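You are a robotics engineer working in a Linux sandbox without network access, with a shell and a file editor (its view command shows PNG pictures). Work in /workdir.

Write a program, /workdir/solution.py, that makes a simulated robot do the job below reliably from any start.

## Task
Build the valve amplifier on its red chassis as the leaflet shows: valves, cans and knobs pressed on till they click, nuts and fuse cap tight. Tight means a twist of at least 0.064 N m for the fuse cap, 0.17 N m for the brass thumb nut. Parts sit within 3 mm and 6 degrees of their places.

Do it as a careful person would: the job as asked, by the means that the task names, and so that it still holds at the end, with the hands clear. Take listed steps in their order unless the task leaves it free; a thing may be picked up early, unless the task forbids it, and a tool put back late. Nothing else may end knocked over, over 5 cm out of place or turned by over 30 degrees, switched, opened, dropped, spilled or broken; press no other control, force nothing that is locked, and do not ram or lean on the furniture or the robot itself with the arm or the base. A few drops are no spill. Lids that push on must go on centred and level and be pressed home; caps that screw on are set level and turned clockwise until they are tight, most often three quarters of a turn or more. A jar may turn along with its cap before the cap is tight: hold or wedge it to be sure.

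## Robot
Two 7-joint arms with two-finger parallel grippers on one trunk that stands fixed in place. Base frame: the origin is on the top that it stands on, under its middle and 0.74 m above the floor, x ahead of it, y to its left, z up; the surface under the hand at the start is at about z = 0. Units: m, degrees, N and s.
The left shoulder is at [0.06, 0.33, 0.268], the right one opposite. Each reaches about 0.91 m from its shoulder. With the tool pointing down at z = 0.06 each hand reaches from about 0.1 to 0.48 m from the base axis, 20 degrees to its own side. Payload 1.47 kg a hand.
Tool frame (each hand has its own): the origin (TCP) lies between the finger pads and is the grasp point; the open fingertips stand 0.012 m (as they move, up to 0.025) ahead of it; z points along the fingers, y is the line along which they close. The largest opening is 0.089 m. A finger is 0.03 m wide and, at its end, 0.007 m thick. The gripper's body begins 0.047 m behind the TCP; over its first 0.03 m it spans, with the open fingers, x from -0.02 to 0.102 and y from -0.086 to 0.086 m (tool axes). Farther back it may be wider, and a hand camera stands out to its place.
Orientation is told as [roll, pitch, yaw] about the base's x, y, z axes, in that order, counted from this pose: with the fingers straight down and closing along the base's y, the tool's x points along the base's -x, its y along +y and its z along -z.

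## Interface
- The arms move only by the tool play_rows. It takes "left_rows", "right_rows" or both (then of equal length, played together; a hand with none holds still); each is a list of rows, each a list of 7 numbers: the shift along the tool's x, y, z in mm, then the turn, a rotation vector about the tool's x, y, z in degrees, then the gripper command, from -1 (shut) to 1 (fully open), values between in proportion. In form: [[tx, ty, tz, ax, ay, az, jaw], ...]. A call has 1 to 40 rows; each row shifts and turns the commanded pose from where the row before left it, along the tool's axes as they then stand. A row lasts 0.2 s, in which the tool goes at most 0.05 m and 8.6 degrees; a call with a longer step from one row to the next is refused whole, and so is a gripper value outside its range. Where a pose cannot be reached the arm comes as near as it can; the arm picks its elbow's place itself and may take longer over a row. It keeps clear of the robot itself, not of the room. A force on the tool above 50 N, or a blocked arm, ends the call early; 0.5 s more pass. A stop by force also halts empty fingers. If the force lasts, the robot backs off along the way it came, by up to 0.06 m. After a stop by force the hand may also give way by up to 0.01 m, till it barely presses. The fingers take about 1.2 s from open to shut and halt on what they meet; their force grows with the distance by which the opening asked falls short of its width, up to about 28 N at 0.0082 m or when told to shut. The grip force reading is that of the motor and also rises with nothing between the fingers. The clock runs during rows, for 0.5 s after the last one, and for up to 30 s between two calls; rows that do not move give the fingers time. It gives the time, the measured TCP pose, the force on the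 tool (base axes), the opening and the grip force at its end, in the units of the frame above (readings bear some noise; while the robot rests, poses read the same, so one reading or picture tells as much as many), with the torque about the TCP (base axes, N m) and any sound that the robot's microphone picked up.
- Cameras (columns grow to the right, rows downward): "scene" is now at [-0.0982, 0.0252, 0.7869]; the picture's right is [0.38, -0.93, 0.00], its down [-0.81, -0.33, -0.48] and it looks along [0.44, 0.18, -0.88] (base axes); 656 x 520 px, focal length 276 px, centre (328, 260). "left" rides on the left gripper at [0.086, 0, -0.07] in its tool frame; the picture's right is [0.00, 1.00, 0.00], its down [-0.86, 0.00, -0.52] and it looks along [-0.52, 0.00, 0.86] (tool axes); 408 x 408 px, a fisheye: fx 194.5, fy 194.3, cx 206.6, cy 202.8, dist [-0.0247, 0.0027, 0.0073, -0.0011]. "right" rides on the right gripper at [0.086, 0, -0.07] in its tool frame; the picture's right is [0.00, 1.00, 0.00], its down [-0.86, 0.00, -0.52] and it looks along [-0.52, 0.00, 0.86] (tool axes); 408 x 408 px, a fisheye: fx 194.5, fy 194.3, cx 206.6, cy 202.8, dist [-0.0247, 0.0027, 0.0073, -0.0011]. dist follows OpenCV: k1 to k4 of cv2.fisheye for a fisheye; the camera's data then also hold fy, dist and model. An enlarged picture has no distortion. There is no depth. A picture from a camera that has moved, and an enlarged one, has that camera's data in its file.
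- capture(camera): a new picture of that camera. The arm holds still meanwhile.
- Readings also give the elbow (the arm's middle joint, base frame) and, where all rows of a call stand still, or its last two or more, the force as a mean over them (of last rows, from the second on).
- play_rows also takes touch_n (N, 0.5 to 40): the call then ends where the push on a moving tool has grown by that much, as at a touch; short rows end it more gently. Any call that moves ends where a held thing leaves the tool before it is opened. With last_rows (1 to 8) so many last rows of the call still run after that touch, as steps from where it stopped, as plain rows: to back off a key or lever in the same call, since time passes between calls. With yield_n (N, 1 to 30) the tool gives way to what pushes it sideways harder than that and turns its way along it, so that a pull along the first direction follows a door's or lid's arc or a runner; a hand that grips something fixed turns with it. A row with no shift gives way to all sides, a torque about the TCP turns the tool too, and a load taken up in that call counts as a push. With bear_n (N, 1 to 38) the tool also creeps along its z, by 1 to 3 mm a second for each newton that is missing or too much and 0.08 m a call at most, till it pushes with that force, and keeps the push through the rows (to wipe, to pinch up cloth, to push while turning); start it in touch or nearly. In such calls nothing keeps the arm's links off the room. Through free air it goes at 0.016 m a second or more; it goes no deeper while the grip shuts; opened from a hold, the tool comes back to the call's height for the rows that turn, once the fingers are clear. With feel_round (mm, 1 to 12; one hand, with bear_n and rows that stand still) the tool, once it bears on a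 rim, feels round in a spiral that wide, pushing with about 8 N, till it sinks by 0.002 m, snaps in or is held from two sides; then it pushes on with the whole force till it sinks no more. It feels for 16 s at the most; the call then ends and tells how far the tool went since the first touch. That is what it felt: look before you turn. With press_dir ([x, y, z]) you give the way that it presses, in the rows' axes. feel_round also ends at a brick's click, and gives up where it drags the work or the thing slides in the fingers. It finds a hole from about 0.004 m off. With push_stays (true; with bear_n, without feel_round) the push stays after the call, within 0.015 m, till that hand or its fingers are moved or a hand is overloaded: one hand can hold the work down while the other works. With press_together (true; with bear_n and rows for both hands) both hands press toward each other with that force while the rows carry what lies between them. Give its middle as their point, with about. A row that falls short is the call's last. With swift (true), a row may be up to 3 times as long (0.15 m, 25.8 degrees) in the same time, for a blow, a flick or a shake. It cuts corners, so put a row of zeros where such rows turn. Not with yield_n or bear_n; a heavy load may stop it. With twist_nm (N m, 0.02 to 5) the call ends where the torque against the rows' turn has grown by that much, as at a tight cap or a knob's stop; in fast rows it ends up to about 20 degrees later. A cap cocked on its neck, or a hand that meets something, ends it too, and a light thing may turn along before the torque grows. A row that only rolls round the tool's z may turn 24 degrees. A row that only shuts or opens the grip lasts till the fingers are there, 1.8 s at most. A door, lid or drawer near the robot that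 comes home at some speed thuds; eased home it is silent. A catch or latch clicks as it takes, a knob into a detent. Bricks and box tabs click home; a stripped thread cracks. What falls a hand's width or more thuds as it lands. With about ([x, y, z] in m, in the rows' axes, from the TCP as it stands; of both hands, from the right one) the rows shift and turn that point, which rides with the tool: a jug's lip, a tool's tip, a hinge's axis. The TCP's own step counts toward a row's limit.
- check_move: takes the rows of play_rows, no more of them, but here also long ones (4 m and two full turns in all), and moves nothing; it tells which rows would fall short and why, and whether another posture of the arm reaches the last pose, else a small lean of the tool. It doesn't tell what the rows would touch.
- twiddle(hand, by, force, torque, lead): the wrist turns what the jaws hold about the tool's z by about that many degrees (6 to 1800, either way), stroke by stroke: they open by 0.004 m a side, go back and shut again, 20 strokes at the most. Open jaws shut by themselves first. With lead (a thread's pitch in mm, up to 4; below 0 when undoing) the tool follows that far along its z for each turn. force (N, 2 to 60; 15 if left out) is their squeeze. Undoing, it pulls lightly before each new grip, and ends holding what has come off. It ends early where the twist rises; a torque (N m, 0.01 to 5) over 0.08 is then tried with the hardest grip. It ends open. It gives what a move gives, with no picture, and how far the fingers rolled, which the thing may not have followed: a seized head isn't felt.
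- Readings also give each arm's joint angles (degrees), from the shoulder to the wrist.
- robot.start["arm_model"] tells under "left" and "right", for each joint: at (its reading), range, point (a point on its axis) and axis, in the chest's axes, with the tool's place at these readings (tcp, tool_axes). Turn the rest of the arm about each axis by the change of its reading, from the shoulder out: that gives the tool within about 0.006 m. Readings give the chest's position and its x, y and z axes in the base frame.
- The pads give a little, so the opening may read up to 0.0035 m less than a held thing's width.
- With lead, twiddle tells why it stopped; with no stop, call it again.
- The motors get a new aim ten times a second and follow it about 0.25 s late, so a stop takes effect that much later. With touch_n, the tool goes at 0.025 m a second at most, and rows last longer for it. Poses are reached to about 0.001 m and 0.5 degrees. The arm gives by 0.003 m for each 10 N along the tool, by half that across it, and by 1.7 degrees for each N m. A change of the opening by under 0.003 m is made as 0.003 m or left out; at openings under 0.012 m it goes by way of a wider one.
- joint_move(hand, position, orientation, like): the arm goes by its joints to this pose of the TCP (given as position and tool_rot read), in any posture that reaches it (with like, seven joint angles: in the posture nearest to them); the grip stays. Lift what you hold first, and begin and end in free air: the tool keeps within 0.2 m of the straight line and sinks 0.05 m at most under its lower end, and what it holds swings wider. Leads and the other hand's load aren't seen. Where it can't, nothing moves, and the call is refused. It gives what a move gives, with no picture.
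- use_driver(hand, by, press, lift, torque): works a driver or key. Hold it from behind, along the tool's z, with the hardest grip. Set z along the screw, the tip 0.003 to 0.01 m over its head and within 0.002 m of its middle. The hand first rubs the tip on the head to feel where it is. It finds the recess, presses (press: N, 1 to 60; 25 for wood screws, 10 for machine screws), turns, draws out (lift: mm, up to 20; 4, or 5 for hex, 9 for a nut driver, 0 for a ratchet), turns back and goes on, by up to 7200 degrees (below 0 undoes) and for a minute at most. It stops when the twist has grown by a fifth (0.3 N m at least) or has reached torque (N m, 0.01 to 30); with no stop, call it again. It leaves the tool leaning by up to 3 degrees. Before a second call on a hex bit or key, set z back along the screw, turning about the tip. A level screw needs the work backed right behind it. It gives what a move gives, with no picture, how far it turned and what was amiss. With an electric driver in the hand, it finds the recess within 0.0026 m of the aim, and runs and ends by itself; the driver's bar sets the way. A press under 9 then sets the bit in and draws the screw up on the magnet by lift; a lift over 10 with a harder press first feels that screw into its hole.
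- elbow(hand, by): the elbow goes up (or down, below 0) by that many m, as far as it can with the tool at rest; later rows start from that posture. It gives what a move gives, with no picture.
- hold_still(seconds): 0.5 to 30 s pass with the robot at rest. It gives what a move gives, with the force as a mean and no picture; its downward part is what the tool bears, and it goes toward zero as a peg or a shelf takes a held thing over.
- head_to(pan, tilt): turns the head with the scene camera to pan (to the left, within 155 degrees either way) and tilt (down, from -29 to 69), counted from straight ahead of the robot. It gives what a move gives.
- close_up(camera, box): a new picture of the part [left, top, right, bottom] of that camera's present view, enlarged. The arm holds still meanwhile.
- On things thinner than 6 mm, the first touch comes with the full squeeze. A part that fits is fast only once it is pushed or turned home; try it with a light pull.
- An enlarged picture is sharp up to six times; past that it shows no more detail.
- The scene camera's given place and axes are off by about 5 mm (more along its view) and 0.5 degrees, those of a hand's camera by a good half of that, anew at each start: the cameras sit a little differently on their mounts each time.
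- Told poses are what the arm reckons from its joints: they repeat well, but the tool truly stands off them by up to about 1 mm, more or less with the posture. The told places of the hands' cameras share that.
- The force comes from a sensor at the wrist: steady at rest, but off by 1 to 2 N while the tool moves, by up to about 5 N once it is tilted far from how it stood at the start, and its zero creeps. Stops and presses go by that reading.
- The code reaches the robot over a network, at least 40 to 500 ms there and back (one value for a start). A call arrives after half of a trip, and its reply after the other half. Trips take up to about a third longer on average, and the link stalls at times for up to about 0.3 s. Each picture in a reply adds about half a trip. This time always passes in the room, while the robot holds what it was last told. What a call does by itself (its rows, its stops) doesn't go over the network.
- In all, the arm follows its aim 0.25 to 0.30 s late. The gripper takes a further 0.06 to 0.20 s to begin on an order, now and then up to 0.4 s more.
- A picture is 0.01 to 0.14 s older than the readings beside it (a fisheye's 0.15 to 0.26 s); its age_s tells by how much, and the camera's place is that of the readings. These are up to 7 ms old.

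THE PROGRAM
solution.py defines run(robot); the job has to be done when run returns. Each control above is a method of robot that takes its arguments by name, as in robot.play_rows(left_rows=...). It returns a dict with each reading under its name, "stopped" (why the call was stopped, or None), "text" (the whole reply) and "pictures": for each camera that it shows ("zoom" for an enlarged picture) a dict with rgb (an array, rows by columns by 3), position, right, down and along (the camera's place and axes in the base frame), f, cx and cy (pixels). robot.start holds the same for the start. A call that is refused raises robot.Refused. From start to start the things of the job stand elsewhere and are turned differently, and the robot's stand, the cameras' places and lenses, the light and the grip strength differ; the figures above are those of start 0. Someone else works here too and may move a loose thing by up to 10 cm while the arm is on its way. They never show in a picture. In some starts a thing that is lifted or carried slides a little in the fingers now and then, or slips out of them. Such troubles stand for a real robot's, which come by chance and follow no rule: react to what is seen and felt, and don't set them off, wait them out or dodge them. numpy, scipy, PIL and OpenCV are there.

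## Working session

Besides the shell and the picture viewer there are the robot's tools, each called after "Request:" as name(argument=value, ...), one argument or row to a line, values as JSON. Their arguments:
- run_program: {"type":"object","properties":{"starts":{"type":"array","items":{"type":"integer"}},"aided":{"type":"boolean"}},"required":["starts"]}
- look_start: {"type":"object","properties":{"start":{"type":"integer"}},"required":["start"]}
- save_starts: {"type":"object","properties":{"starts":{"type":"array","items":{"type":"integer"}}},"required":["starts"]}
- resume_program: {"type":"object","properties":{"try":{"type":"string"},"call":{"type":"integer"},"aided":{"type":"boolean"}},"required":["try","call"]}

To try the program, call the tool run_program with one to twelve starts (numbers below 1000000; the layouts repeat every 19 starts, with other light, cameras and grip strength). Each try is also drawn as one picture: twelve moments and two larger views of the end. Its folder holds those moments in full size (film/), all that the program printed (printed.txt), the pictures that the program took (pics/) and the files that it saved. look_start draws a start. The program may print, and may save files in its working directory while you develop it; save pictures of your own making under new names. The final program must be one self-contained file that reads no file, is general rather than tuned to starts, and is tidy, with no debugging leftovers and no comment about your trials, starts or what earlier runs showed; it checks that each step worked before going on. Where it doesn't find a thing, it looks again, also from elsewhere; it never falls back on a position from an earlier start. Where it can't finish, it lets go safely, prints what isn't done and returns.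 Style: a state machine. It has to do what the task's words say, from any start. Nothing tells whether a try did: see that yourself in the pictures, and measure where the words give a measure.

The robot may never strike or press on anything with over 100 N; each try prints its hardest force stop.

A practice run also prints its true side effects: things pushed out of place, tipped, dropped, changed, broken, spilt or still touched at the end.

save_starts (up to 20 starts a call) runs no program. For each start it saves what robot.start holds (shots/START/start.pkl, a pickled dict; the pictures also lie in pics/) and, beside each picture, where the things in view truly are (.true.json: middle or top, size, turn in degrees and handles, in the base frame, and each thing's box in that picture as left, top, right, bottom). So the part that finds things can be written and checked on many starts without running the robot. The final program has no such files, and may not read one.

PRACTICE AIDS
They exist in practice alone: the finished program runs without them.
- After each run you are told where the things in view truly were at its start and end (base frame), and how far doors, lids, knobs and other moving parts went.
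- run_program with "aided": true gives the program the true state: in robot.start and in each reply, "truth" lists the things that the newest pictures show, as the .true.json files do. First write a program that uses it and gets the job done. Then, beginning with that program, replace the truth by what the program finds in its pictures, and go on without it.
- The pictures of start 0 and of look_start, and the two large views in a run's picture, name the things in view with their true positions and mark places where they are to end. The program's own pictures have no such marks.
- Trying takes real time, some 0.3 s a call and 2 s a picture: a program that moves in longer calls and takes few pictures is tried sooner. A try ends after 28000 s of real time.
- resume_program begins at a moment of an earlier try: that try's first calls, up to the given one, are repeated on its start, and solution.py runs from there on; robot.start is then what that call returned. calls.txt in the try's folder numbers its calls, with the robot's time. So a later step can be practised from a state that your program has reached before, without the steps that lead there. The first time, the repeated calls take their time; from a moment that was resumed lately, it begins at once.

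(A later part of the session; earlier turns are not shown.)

```bash
cd /workdir; wc -l dev/src/*; ls runs | tail -30
```

```text
   141 dev/src/00_head.py
   255 dev/src/10_robot.py
   128 dev/src/20_chassis.py
   205 dev/src/30_parts.py
   241 dev/src/35_vision.py
   133 dev/src/40_bench.py
   237 dev/src/50_motion.py
   136 dev/src/55_eyes.py
   311 dev/src/60_plan.py
   396 dev/src/70_job.py
  2183 total
018_start114
019_start103
019_start104
019_start105
019_start114
020_start100
020_start105
020_start111
020_start114
021_start100
021_start105
021_start111
021_start114
022_start111
023_start105
023_start114
024_start105
025_start105
026_start100
026_start105
026_start111
026_start114
027_start100
027_start101
027_start102
027_start103
027_start110
027_start112
027_start113
027_start118
```

```bash
cd /workdir/dev/src; cat 00_head.py 30_parts.py 35_vision.py
```

```text
"""Builds the valve amplifier in the order of its leaflet.

The hand cameras find the chassis and the loose parts. Each part is picked up, passed to the other
hand if it does not stand upright, felt into its place and pressed or screwed home.
Lengths are in metres, except in the tables marked mm; angles are in degrees.
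"""
import itertools
from dataclasses import dataclass, replace
from enum import Enum, auto
from functools import cache, cached_property, partial, reduce

import cv2
import numpy as np
from scipy.optimize import least_squares
from scipy.spatial import cKDTree
from scipy.spatial.transform import Rotation

MM = 1e-3
UP = np.array([0.0, 0.0, 1.0])
OTHER = {"left": "right", "right": "left"}


class Setback(Exception):
    """A step did not work out, and the state machine has to recover."""


# ---------------------------------------------------------------------------------------------- geometry

def unit(v):
    v = np.asarray(v, float)
    return v / np.maximum(np.linalg.norm(v, axis=-1, keepdims=True), 1e-12)


def rotation(vector):
    return Rotation.from_rotvec(vector, degrees=True).as_matrix()


def rotation_vector(R):
    return Rotation.from_matrix(R).as_rotvec(degrees=True)


def heading(angle):
    angle = np.radians(angle)
    return np.stack([np.cos(angle), np.sin(angle), np.zeros_like(angle)], -1)


def bearing(v):
    return np.degrees(np.arctan2(v[..., 1], v[..., 0]))


def wrap(angle):
    return (angle + 180) % 360 - 180


def angle_between(a, b):
    return np.degrees(np.arccos(np.clip(np.sum(a * b, -1), -1, 1)))


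def frame(z, x=None):
    """Axes with the given z, and with x as near as can be to the given one (by default a level one)."""
    z = unit(z)
    x = np.cross(UP, z) + [1e-6, 0, 0] if x is None else np.asarray(x, float)
    x = unit(x - np.sum(x * z, -1, keepdims=True) * z)
    return np.stack(np.broadcast_arrays(x, np.cross(z, x), z), -1)


def grid(*axes):
    """All combinations of the given values, one column for each."""
    return [a.ravel() for a in np.meshgrid(*axes, indexing="ij")]


@dataclass
class Solid:
    """A box, or a cylinder along its own z."""
    centre: np.ndarray
    axes: np.ndarray
    half: np.ndarray
    round: bool = False

    def distance(self, points):
        x, y, z = np.abs(np.tensordot(self.axes, points - self.centre, (0, -1)))
        x, y = (-1.0, np.sqrt(x * x + y * y)) if self.round else (x, y)
        over = [x - self.half[0], y - self.half[1], z - self.half[2]]
        return np.sqrt(sum(np.maximum(each, 0) ** 2 for each in over)) + np.minimum(reduce(np.maximum, over), 0)

    def surface(self, step):
        """Points on its skin, about a step apart."""
        x, y, z = (np.linspace(-h, h, int(2 * h / step) + 2) for h in self.half)
        if self.round:
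            angle, z = grid(np.linspace(0, 360, max(8, int(6.3 * self.half[0] / step)), endpoint=False), z)
            local = self.half[0] * heading(angle) + z[:, None] * UP
        else:
            local = np.stack(grid(x, y, z), 1)
            local = local[np.isclose(np.abs(local), self.half).any(1)]
        return local @ self.axes.T + self.centre


def box(centre, size, yaw=0.0):
    return Solid(np.array(centre, float), rotation(yaw * UP), np.array(size) / 2)


def rod(start, end, radius):
    start, end = np.array(start, float), np.array(end, float)
    half = np.array([radius, radius, np.linalg.norm(end - start) / 2])
    return Solid((start + end) / 2, frame(end - start), half, True)


def placed(points, p, R):
    """Points given in tool axes, as they stand at each of the poses."""
    return points @ np.swapaxes(R, -1, -2) + p[..., None, :]


def clearance(points, solids):
    return np.min([solid.distance(points) for solid in solids], 0)


def bunched(points):
    """The points in equal bunches of near neighbours."""
    bunches = np.resize(points, (1, 1 << len(points).bit_length(), 3))
    while bunches.shape[1] > 64:
        widest = np.ptp(bunches, axis=1).argmax(1)[:, None, None]
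        order = np.argsort(np.take_along_axis(bunches, widest, 2), 1)
        bunches = np.take_along_axis(bunches, order, 1).reshape(2 * len(bunches), -1, 3)
    return bunches


def gaps(points, p, R, solids, limit):
    """For each pose, the least distance of the points (tool axes) from the solids, up to the limit."""
    bunches = bunched(points)
    middles = bunches.mean(1)
    radii = np.linalg.norm(bunches - middles[:, None], axis=2).max(1)
    middles, least = placed(middles, p, R), np.full(len(p), limit)
    low, high = middles.min(0, initial=9), middles.max(0, initial=-9)
    for solid in solids:
        reach = np.abs(solid.axes) @ solid.half + limit + radii[:, None]
        some = np.flatnonzero(((low < solid.centre + reach) & (high > solid.centre - reach)).all(1))
        pose, k = np.nonzero((solid.distance(middles[:, some]) - radii[some] < least[:, None]) & (least[:, None] > -0.005))
        np.minimum.at(least, pose, solid.distance(placed(bunches[some[k]], p[pose], R[pose])).min(1))
    return least


# ---------------------------------------------------------------------------------------------- the parts

# ranges of lightness, yellowness and redness (see tones and likeness), counted from those of the wooden bench top
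COLOURS = {"wood": ((-1.0, 9), (-0.15, 0.17), (-0.16, 0.09)), "mat": ((-2.6, -0.5), (-9, -0.46), (-0.3, 0.03)),
           "green": ((-9, 9), (-9, 0.0), (-9, -0.33)), "dark": ((-9, -1.05), (-0.54, 0.7), (-0.3, 0.14)),
           "steel": ((-1.1, 9), (-0.47, -0.15), (-0.1, 0.1)), "cream": ((-0.7, 9), (-0.38, -0.1), (-0.12, 0.04)),
           "brown": ((-1.3, 9), (-0.3, 9), (0.1, 0.33)), "brass": ((-9, 9), (0.14, 9), (-9, -0.07)),
           "red": ((-9, 9), (-9, 9), (0.25, 9))}
COLOUR_RANGES = np.array(list(COLOURS.values()), np.float32)
BOARD = 0.009   # the height of the boards that the parts are laid out on


def spread_over(weights, count):
    """Indices of that many samples, spread evenly by weight."""
    sums = np.cumsum(weights, dtype=float)
    return np.searchsorted(sums, (np.arange(count) + 0.5) / count * sums[-1])


@dataclass(frozen=True, eq=False)
class Round:
    """A kind of round part. Its profile runs from the middle of its foot to the middle of its top, each corner as
    (radius in mm, height in mm, colour of the face that ends there, whether the corner shows as a line)."""
    name: str
    colour: str
    profile: tuple
    rests: tuple   # the tilts at which it may come to rest
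    sure: float    # the agreement with the pictures from which it counts as found
    doubt: float = 0.0   # how much more it takes if it seems to stand on end, as then it looks like many a thing

    @cached_property
    def corners(self):
        corners = np.array([(0, 0)] + [corner[:2] for corner in self.profile]) * MM
        return corners - [0, corners[:, 1].max() / 2]

    @cached_property
    def radius(self):
        return self.corners[:, 0].max()

    @cached_property
    def length(self):
        return 2 * self.corners[:, 1].max()

    def radius_at(self, z):
        return np.interp(z, self.corners[:, 1] + 1e-7 * np.arange(len(self.corners)), self.corners[:, 0], -1, -1)

    def underside(self, axes):
        """For each axis, the lowest points of the profile's corners and the two flanks, counted from the centre."""
        down = unit(axes * axes[:, 2:] - UP)[:, None]
        flank = self.radius * np.cross(down, axes[:, None])
        return np.hstack([self.corners[:, :1] * down + self.corners[:, 1:] * axes[:, None], flank, -flank])

    def solids(self, centre, axis):
        return [rod(centre + low * axis, centre + high * axis, max(a, b))
                for (a, low), (b, high) in itertools.pairwise(self.corners) if high - low > MM]

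    def struck(self, points, direction):
        """Whether rays from the points pass through it."""
        path = points[:, None] + np.arange(0.5 * MM, self.length + self.radius, 0.7 * MM)[:, None] * direction
        return (np.hypot(path[..., 0], path[..., 1]) < self.radius_at(path[..., 2]) - 0.25 * MM).any(1)

    def aspect(self, slant):
        """Even samples of the lines and faces that show to an eye in the x-z plane, at the slant from the axis:
        points on the lines, the ways across them, which of them are outline, points on faces, their colours."""
        eye = rotation([0, slant, 0]) @ UP
        ring = heading(np.arange(1.0, 360, 2))
        steps = np.diff(self.corners, axis=0)
        normals = [n * ring - m * UP for m, n in unit(steps)]
        lines, faces = [], []
        for k, (_, _, colour, sharp) in enumerate(self.profile):
            radius, z = np.linspace(*self.corners[k:k + 2], 2 * int(np.linalg.norm(steps[k]) / MM) + 3)[1::2].T
            length = np.linalg.norm(steps[k]) / len(z)
            points = radius[:, None, None] * ring + z[:, None, None] * UP
            facing = normals[k] @ eye
            if colour:
                area = radius[:, None] * length * np.maximum(facing, 0)
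                faces.append(np.c_[area.ravel(), points.reshape(-1, 3), np.full(area.size, list(COLOURS).index(colour))])
            for j in np.flatnonzero((facing * np.roll(facing, 1) < 0)):
                tangent = unit(steps[k, 0] * ring[j] + steps[k, 1] * UP) * length
                lines.append(np.c_[points[:, j], np.tile([*tangent, *normals[k][j]], (len(z), 1))])
            if k + 1 < len(steps):
                beyond, (radius, z) = normals[k + 1] @ eye, self.corners[k + 1]
                shows = (facing * beyond < 0) | (bool(sharp) & (np.maximum(facing, beyond) > 0))
                lines.append(np.c_[radius * ring + z * UP, np.cross(UP, ring) * radius * np.radians(2),
                                   normals[k] + normals[k + 1]][shows])
        points, tangents, outward = np.split(np.vstack(lines), 3, 1)
        across = np.cross(tangents, eye)
        chosen = spread_over(np.linalg.norm(across, axis=1) * ~self.struck(points, eye), 72)
        points, across = points[chosen], unit(across[chosen] * np.sum(across * outward, 1)[chosen, None])
        outline = ~self.struck(points + MM * across - self.radius * eye, eye) & ~self.struck(points + MM * across, -eye)
        faces = np.vstack(faces)
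        faces = faces[spread_over(faces[:, 0], 401)]
        faces = faces[spread_over(~self.struck(faces[:, 1:4], eye), 48)]
        return np.float32(points), np.float32(across), outline, np.float32(faces[:, 1:4]), faces[:, 4].astype(int)

    @cached_property
    def aspects(self):
        return [np.array(column) for column in zip(*(self.aspect(slant) for slant in np.arange(2, 181, 4)))]

    def showing(self, axes, toward):
        """For each pose, its own axes and its aspect to an eye in the given direction."""
        slant = (angle_between(axes, toward) / 4.001).astype(int)
        return frame(axes, toward + 1e-6), [column[slant] for column in self.aspects]


@dataclass(frozen=True, eq=False)
class Plate:
    """A kind of flat thing, with its axis along its x. All in mm, and counted from its centre."""
    name: str
    colour: str
    size: tuple
    rim: float           # the width of its wooden rim
    holes: tuple = ()    # x, y, radius
    stands: tuple = ()   # x, y, radius, top
    blocks: tuple = ()   # x, y, length, width, top
    sure: float = 1.3
    rests = (90,)
    doubt = 0.0

    @property
    def length(self):
        return self.size[0] * MM

    @property
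    def radius(self):
        return self.size[1] * MM / 2

    def underside(self, axes):
        return np.linspace(-0.4, 0.4, 5)[:, None] * self.length * axes[:, None] - self.size[2] * MM / 2 * UP

    def axes(self, axis):
        return frame(UP - axis * axis[..., 2:], axis)

    def solids(self, centre, axis):
        axes = self.axes(axis)
        return ([Solid(centre, axes, np.array(self.size) * MM / 2)]
                + [rod(centre + axes @ [x, y, 0] * MM, centre + axes @ [x, y, top] * MM, radius * MM)
                   for x, y, radius, top in self.stands]
                + [Solid(centre + axes @ [x, y, top / 2] * MM, axes, np.array([*size, top]) * MM / 2)
                   for x, y, *size, top in self.blocks])

    @cached_property
    def aspect(self):
        half = np.array(self.size) / 2 - [self.rim, self.rim, 0]
        sides, ring = heading(np.arange(4) * 90.0), heading(np.arange(0, 360, 30.0))
        lines = [[*((side + along * np.cross(UP, side) + UP) * half), *side, 1] for side in sides
                 for along in np.linspace(-0.9, 0.9, int(np.abs(np.cross(UP, side)) @ half / 5) + 4)]
        lines += [[*(radius * way + [x, y, top]), *way, 0] for way in ring
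                  for x, y, radius, top in self.stands + tuple((*hole, half[2]) for hole in self.holes)]
        faces = [[x * half[0], y * half[1], half[2], list(COLOURS).index(self.colour)]
                 for x in np.linspace(-0.95, 0.95, 12) for y in (-0.8, -0.6, 0.6, 0.8)]
        faces += [[*(0.8 * radius * way + [x, y, top]), list(COLOURS).index("wood")]
                  for x, y, radius, top in self.stands for way in ring]
        lines, faces = np.float32(lines), np.float32(faces)
        return lines[:, :3] * MM, lines[:, 3:6], lines[:, 6] > 0, faces[:, :3] * MM, faces[:, 3].astype(int)

    def showing(self, axes, toward):
        return self.axes(axes), self.aspect


def valve(name, base, radius, length):
    """A valve with a base that is 1.2 mm wider all round than its glass."""
    pins = (9.5, 0, "steel", 0), (9.5, 11.5, "steel", 0)
    foot = (radius, 11.5, base, 1), (radius, 28.5, base, 1), (radius - 1.2, 28.5, base, 0)
    glass = (radius - 1.2, length - 13.5, "dark", 0), (radius - 4, length - 6.5, "dark", 0), (0, length, "dark", 0)
    return Round(name, "dark", pins + foot + glass, (90, 0), 0.78, 0.15)


RECTIFIER = valve("rectifier", "brown", 14.7, 71)
POWER_VALVE = valve("power valve", "dark", 15.6, 83)
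SMALL_VALVE = Round("small valve", "dark", ((6, 0, "steel", 0), (6, 7, "steel", 0), (10.3, 7, "dark", 1), (10.3, 44, "dark", 0),
                                            (7.5, 50, "dark", 0), (0, 56, "dark", 0)), (90, 0), 0.88, 0.5)
CAN = Round("screening can", "steel", ((12.5, 0, None, 1), (14.2, 0, None, 1), (14.2, 63, "steel", 1), (5.5, 63, None, 1),
                                       (0, 63, None, 0)), (90, 0, 180), 1.15, 0.15)
CAP = Round("fuse cap", "dark", ((7, 0, "dark", 1), (11, 0, "dark", 1), (11, 12, "dark", 0), (11.5, 12.5, "dark", 0),
                                 (11.5, 31, "dark", 0), (10.5, 32, "dark", 1), (0, 32, "dark", 0)), (90, 0, 180), 1.3)
KNOB = Round("knob", "cream", ((3.3, 0, "dark", 1), (11.5, 0, "cream", 1), (11.5, 12, "cream", 0), (10.3, 19, "cream", 1),
                               (8.3, 19, "cream", 1), (0, 19, "steel", 0)), (0, 30, 90, 180), 1.2)
NUT = Round("thumb nut", "brass", ((3, 0, "dark", 1), (6, 0, "brass", 1), (6, 4, "brass", 0), (12, 4, "brass", 1),
                                   (12, 14, "brass", 1), (3, 14, "brass", 1), (0, 14, "dark", 0)), (0, 25, 50, 90, 180), 1.2)
< truncated lines 321-327 >
...oard", "mat", (216, 206, 9), 5, stands=((0, 0, 13.7, 16.5), (0, -75, 13.7, 16.5)))
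LEAD_BOARD = Plate("lead board", "steel", (248, 248, 9), 5, blocks=((0, 0, 200, 200, 12),), sure=1.0)
BOARDS = (VALVE_BOARD, CAN_BOARD, LEAD_BOARD)


@dataclass(eq=False)
class Part:
    kind: Round | Plate
    centre: np.ndarray
    axis: np.ndarray   # from its foot to its top
    score: float = 0.0

    def solids(self):
        return self.kind.solids(self.centre, self.axis)

    def skin(self, step=0.005):
        return np.vstack([solid.surface(step) for solid in self.solids()])

    def distance(self, points):
        return clearance(points, self.solids())
# ---------------------------------------------------------------------------------------------- seeing

RANDOM = np.random.default_rng(0)


def tones(colours):
    """Brightness, yellowness, and redness beside the run from blue to yellow, all as logarithms."""
    red, green, blue = np.moveaxis(np.log(colours + 4), -1, 0)
    return np.stack([green, green - blue, red - green - 0.55 * (green - blue)], -1)


def likeness(values, colour):
    """From 0 to 1, how well tones fit a colour, given by its name or by its numbers in the table.
    Yellow counts as light, so that wood in shadow does not pass for a dark part."""
    values = values + values[..., 1:2] * np.float32([1.5, 0, 0])
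    ranges = COLOUR_RANGES[list(COLOURS).index(colour) if isinstance(colour, str) else colour]
    inside = np.minimum(values - ranges[..., 0], ranges[..., 1] - values) * np.float32([3, 10, 14])
    return np.clip(np.minimum(np.minimum(inside[..., 0], inside[..., 1]), inside[..., 2]) + 0.5, 0, 1)


class View:
    """Pictures taken from one place, laid together on a square of a plane (by default a level one)."""

    def __init__(self, pictures, camera, middle, half, step, axes=np.eye(3)):
        self.eye, self.step, self.axes = true_place(pictures[0], camera.error)[0], step, axes
        self.corner = middle - axes @ [half, half, 0]
        span = step * np.arange(2 * half / step)
        points = lattice(span, span, 0.0) @ axes.T + self.corner
        colours, depth = np.zeros(points.shape, np.float32), np.full(points.shape[:2], -np.inf)
        for picture in pictures:
            new, inside = resample(picture, camera.error, points)
            both = (inside > 0) & (depth > 0)
            if both.sum() > 500:
                new *= colours[both].sum() / new[both].sum()
            colours[inside > depth] = new[inside > depth]
            depth = np.maximum(depth, inside)
        self.colours = colours
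        self.seen = (depth > 1).astype(np.uint8)
        self.levels = {}
        self.wood = self.wood_tones(camera.wood)

    def wood_tones(self, usual):
        """The tones of the bench top in this light, judged from what shows of it and of the mats."""
        values = tones(blurred(self.colours, 2))[::4, ::4][self.seen[::4, ::4] > 0]
        values = np.vstack([values, values + [0.25, 0.56, 0.08]])
        values = values[(np.abs(values - usual) < [0.6, 0.13, 0.08]).all(1)]
        return np.float32(np.median(np.vstack([values, np.tile(usual, (300, 1))]), 0))

    def pixels(self, points):
        """Where points show, as (column, row)."""
        eye = np.float32((self.eye - self.corner) @ self.axes / self.step)
        rays = (np.float32(points) - np.float32(self.eye)) @ np.float32(self.axes)
        scale = eye[2] / np.maximum(-rays[..., 2], np.float32(0.005))
        return np.stack([rays[..., k] * scale + eye[k] for k in (1, 0)], -1)

    def hide(self, points):
        """Marks what lies behind the hull of the points as not seen."""
        points = points[(self.eye - points) @ self.axes[:, 2] > 0.005]
        if len(points):
            cv2.fillConvexPoly(self.seen, cv2.convexHull(np.clip(self.pixels(points), -2e4, 2e4).astype(np.int32)), 0)

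    def shows(self, colour, points, blur):
        """From -1 to 1, how well the colour fits at each of a lattice of points; nought where they are not seen."""
        pixels = self.pixels(points)
        return (2 * likeness(sampled(self.at_level(blur)[0], pixels), colour) - 1) * sampled(self.seen, pixels)

    def line_field(self):
        """The strength and doubled direction of the edges, each counted against those round it."""
        values = tones(blurred(self.colours, max(0.8, 0.4 * MM / self.step)))
        du, dv = (cv2.Sobel(values, -1, *order, scale=MM / self.step / 8) * np.float32([1, 2, 2]) for order in ((1, 0), (0, 1)))
        uu, uv, vv = (du * du).sum(-1), (du * dv).sum(-1), (dv * dv).sum(-1)
        scale = np.sqrt((uu + vv + 1e-6) * (blurred(uu + vv, 2.5 * MM / self.step) + 0.004))
        return np.stack([uu - vv, 2 * uv], -1) / scale[..., None]

    def at_level(self, blur):
        """The tones and the line field, softened."""
        if blur not in self.levels:
            sigma = blur / self.step
            self.levels[blur] = tones(blurred(self.colours, sigma)) - self.wood, blurred(self.line_field(), sigma)
        return self.levels[blur]


def sampled(image, pixels):
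    return cv2.remap(image, pixels, None, cv2.INTER_LINEAR if image.dtype == np.float32 else cv2.INTER_NEAREST)


def agreement(kind, centres, axes, views, blur, by_colour=1.0):
    """For each pose of the kind, how well its lines and colours show in the views."""
    sums, weights = np.zeros((2, 3, len(centres)))
    for view in views:
        own, (points, across, outline, faces, colours) = kind.showing(axes, unit(view.eye - centres))
        points, beside, faces = (view.pixels(some @ np.float32(np.swapaxes(own, 1, 2)) + np.float32(centres[:, None]))
                                 for some in (points, points + (2 * MM + blur) * across, faces))
        values, lines = view.at_level(blur)
        (u, v), (even, odd) = np.moveaxis(beside - points, -1, 0), np.moveaxis(sampled(lines, points), -1, 0)
        for k, (value, weight) in enumerate((
                ((even * (u * u - v * v) + odd * 2 * u * v) / (u * u + v * v + 1e-6), sampled(view.seen, points)),
                (likeness(sampled(values, faces), colours), sampled(view.seen, faces)),
                (likeness(sampled(values, beside), kind.colour), sampled(view.seen, beside) * outline))):
            sums[k] += (value * weight).mean(1)
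            weights[k] += weight.mean(1)
    return np.array([1, by_colour, -0.7 * by_colour]) @ (sums / (weights + 0.1)) * (weights[0] / len(views)) ** 0.35


def refine(kind, measure, centres, axes, blur, rounds, turning=2.5):
    """Moves each pose uphill by trying others round it."""
    for k in range(rounds):
        size = 1.3 * blur * 0.5 ** (k / rounds)
        shifts, turns = (np.concatenate([some, -some], 1) for some in RANDOM.normal(0, size, (2, len(centres), 24, 3)))
        tried_centres = centres[:, None] + shifts * [1, 1, 1.5]
        tried_axes = unit(axes[:, None] + turns * turning / kind.length)
        scores = measure(tried_centres.reshape(-1, 3), tried_axes.reshape(-1, 3), blur).reshape(-1, 48)
        weights = np.maximum(np.argsort(np.argsort(scores), 1) - 41, 0)[..., None] / 21
        centres, axes = (tried_centres * weights).sum(1), unit((tried_axes * weights).sum(1))
    return centres, axes, measure(centres, axes, blur)


def distinct(centres, axes, scores, count, apart):
    """The best poses, no two of them alike."""
    scores, chosen = scores.copy(), []
    while len(chosen) < count and np.isfinite(scores.max()):
        chosen.append(best := scores.argmax())
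        near = np.linalg.norm(centres - centres[best], axis=1) < apart
        scores[near & (axes @ axes[best] > 0.85)] = -np.inf
        scores[near] -= 0.1
    return centres[chosen], axes[chosen]


def square(middle, half, step, z):
    span = np.arange(-half, half, step)
    return lattice(middle[0] + span, middle[1] + span, z)


class Patch:
    """A square of the bench: views of it, and the heights of the things in it on which parts may rest."""

    def __init__(self, views, middle, half, supports=(), barred=()):
        self.views, self.middle, self.half = views, middle * [1, 1, 0], half
        self.spots = square(middle, half + 0.05, 0.002, 0)
        self.relief = np.zeros(self.spots.shape[:2])
        for solid, top in [(solid, solid.centre[2] + solid.half[2]) for solid in supports] + [(solid, 1) for solid in barred]:
            self.relief = np.maximum(self.relief, top * (solid.distance(self.spots + solid.centre[2] * UP) < -0.003))

    def holds(self, part):
        return np.abs(part.centre - self.middle)[:2].max() < self.half

    def ground(self, points):
        cells = np.clip(np.rint((points - self.spots[0, 0]) / 0.002), 0, len(self.relief) - 1).astype(int)
        return self.relief[cells[..., 0], cells[..., 1]]

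    def afloat(self, kind, centres, axes):
        """How far each pose is above what lies under it."""
        points = centres[:, None] + kind.underside(axes)
        return (points[..., 2] - self.ground(points)).min(1)

    def round_guesses(self, kind):
        """Poses of the kind strewn over the places where its colour stands out."""
        spots = square(self.middle, self.half, 0.002, 0.012)
        spots[..., 2] += np.minimum(self.ground(spots), DECK * MM)
        seen = sum(sampled(view.seen, view.pixels(spots)) for view in self.views)
        shows = (seen + sum(view.shows(kind.colour, spots, 2 * MM) for view in self.views)) / np.maximum(2 * seen, 1)
        weight = np.clip(blurred(shows, 2) - np.maximum(blurred(shows, 12), 0.2), 0, 0.3) + 1e-6
        count = int(np.clip(100 * weight.sum(), 3000, 20000))
        centres = spots.reshape(-1, 3)[spread_over(weight.ravel(), count)] + RANDOM.normal(0, 2 * MM, (count, 3))
        tilts = np.radians(RANDOM.choice([*kind.rests, kind.rests[0]], count))[:, None]
        axes = heading(RANDOM.uniform(0, 360, count)) * np.sin(tilts) + UP * np.cos(tilts)
        return centres - self.afloat(kind, centres, axes)[:, None] * UP, axes

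    def rectangles(self, colour, length, width, z):
        """For each heading the place where such a rectangle is best filled with the colour; the best first."""
        spots = square(self.middle, self.half + 0.1, 0.004, z)
        shows = np.float32(sum(view.shows(colour, spots, 2 * MM) for view in self.views))
        offsets, found = square([0, 0], 0.182, 0.004, 0), []
        for yaw in np.arange(0, 180, 2.0):
            inside = (np.abs(offsets @ rotation(yaw * UP)) < [length / 2, width / 2, 1]).all(-1)
            match = cv2.filter2D(shows, -1, np.float32(inside / inside.sum()), borderType=cv2.BORDER_CONSTANT)
            found += [(match.max(), spots.reshape(-1, 3)[match.argmax()], yaw + turn) for turn in (0, 180)]
        return sorted(found, key=lambda option: -option[0])

    def plate_guesses(self, kind):
        length, width = (np.array(kind.size[:2]) - 2 * kind.rim) * MM
        _, centres, yaws = zip(*self.rectangles(kind.colour, length, width, 0.018 if kind is GUARD else BOARD / 2))
        return np.array(centres), heading(np.array(yaws))

    def measure(self, kind, centres, axes, blur):
        """For each pose, its agreement with the views, less a toll if the kind is unlikely to rest so."""
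        afloat = self.afloat(kind, centres, axes)
        toll = np.maximum(afloat - (0.01 if kind is GUARD else 0.003), 0) / 0.04 + np.maximum(-afloat - 0.001, 0) / 0.012
        toll += kind.doubt * np.clip(4 * np.abs(axes[:, 2]) - 1.2, 0, 1)
        toll += np.maximum(angle_between(axes, UP) - max(kind.rests) - 30, 0) / 60
        return agreement(kind, centres, axes, self.views, blur) - toll

    def settled(self, part):
        """The part stood upright if it leans less than it could without falling, and lifted out of its ground."""
        kind, centres, axes = part.kind, part.centre[None], part.axis[None]
        if abs(part.axis[2]) > (0.93 if kind.length > 4 * kind.radius else 0.985):
            centres, axes, _ = refine(kind, partial(self.measure, kind), centres, np.sign(axes * UP), 0.6 * MM, 8, 0)
        return replace(part, centre=centres[0] - np.clip(self.afloat(kind, centres, axes)[0], -0.0015, 0) * UP, axis=axes[0])

    def candidates(self, kind, expected=()):
        """The likeliest poses of the kind, with those to which the expected parts lead; the best first."""
        measure = partial(self.measure, kind)
        centres, axes = self.round_guesses(kind) if isinstance(kind, Round) else self.plate_guesses(kind)
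        scores = np.concatenate([measure(centres[k:k + 1000], axes[k:k + 1000], 2 * MM) for k in range(0, len(axes), 1000)])
        count = 10 if isinstance(kind, Round) and self.half > 0.1 else 3
        centres, axes = distinct(centres, axes, scores, 3 * count, 0.012)
        centres, axes = distinct(*refine(kind, measure, centres, axes, 2 * MM, 6), count, 0.008)
        centres = np.vstack([centres, centres, *(part.centre for part in expected)])
        axes = np.vstack([axes, -axes, *(part.axis for part in expected)])
        centres, axes = distinct(*refine(kind, measure, centres, axes, MM, 10), count + 2 + len(expected), 0.005)
        found = [Part(kind, *pose) for pose in zip(*refine(kind, measure, centres, axes, 0.5 * MM, 8))]
        return sorted(found, key=lambda part: -part.score)

    def cloth(self):
        """A box round the green cloth, as far as it shows; or None."""
        spots = square(self.middle, self.half, 0.003, 0.015)
        green = np.uint8(sum(view.shows("green", spots, 2 * MM) for view in self.views) > 0.5)
        labels = cv2.connectedComponents(cv2.morphologyEx(green, cv2.MORPH_OPEN, disc(2)))[1]
        sizes = np.bincount(labels.ravel(), labels.ravel() > 0)
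        if sizes.max() < 150:
            return None
        (x, y), size, yaw = cv2.minAreaRect(np.float32(spots[labels == sizes.argmax()][:, :2]))
        return box([x, y, 0.015], [*np.subtract(size, 0.015), 0.03], yaw)


def find_leaflet(view):
    """The leaflet as a solid that leans back from its foot, a 42 cm line between wood and paper; or None."""
    along, depth = grid(np.linspace(-0.205, 0.205, 28), [0.004, 0.01])
    ends, back = grid([-1, 1], [0.004, 0.008, 0.012, 0.016])
    paper = np.r_[np.c_[depth, along], np.c_[back, 0.204 * ends]] @ np.eye(2, 3)
    wood = np.r_[np.c_[-depth, along], np.c_[back, 0.218 * ends]] @ np.eye(2, 3)
    x, y = grid(np.arange(0.36, 0.62, 0.003), np.arange(0.05, 0.35, 0.006))
    feet, best = np.c_[x, y, 0 * x], (0.3, None, None)
    for yaw in np.arange(-20, 21.0):
        inner, outer = (feet[:, None] + some @ rotation(yaw * UP).T for some in (paper, wood))
        scores = (view.shows("wood", outer, MM) + view.shows("cream", inner, MM) - view.shows("wood", inner, MM)).mean(1) / 3
        best = max(best, (scores.max(), feet[scores.argmax()], yaw), key=lambda option: option[0])
    if best[1] is None:
        return None
    axes = rotation(best[2] * UP) @ rotation([0, 24, 0])
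    return Solid(best[1] + axes @ [0.05, 0, 0.14], axes, np.array([0.05, 0.215, 0.165]))
```

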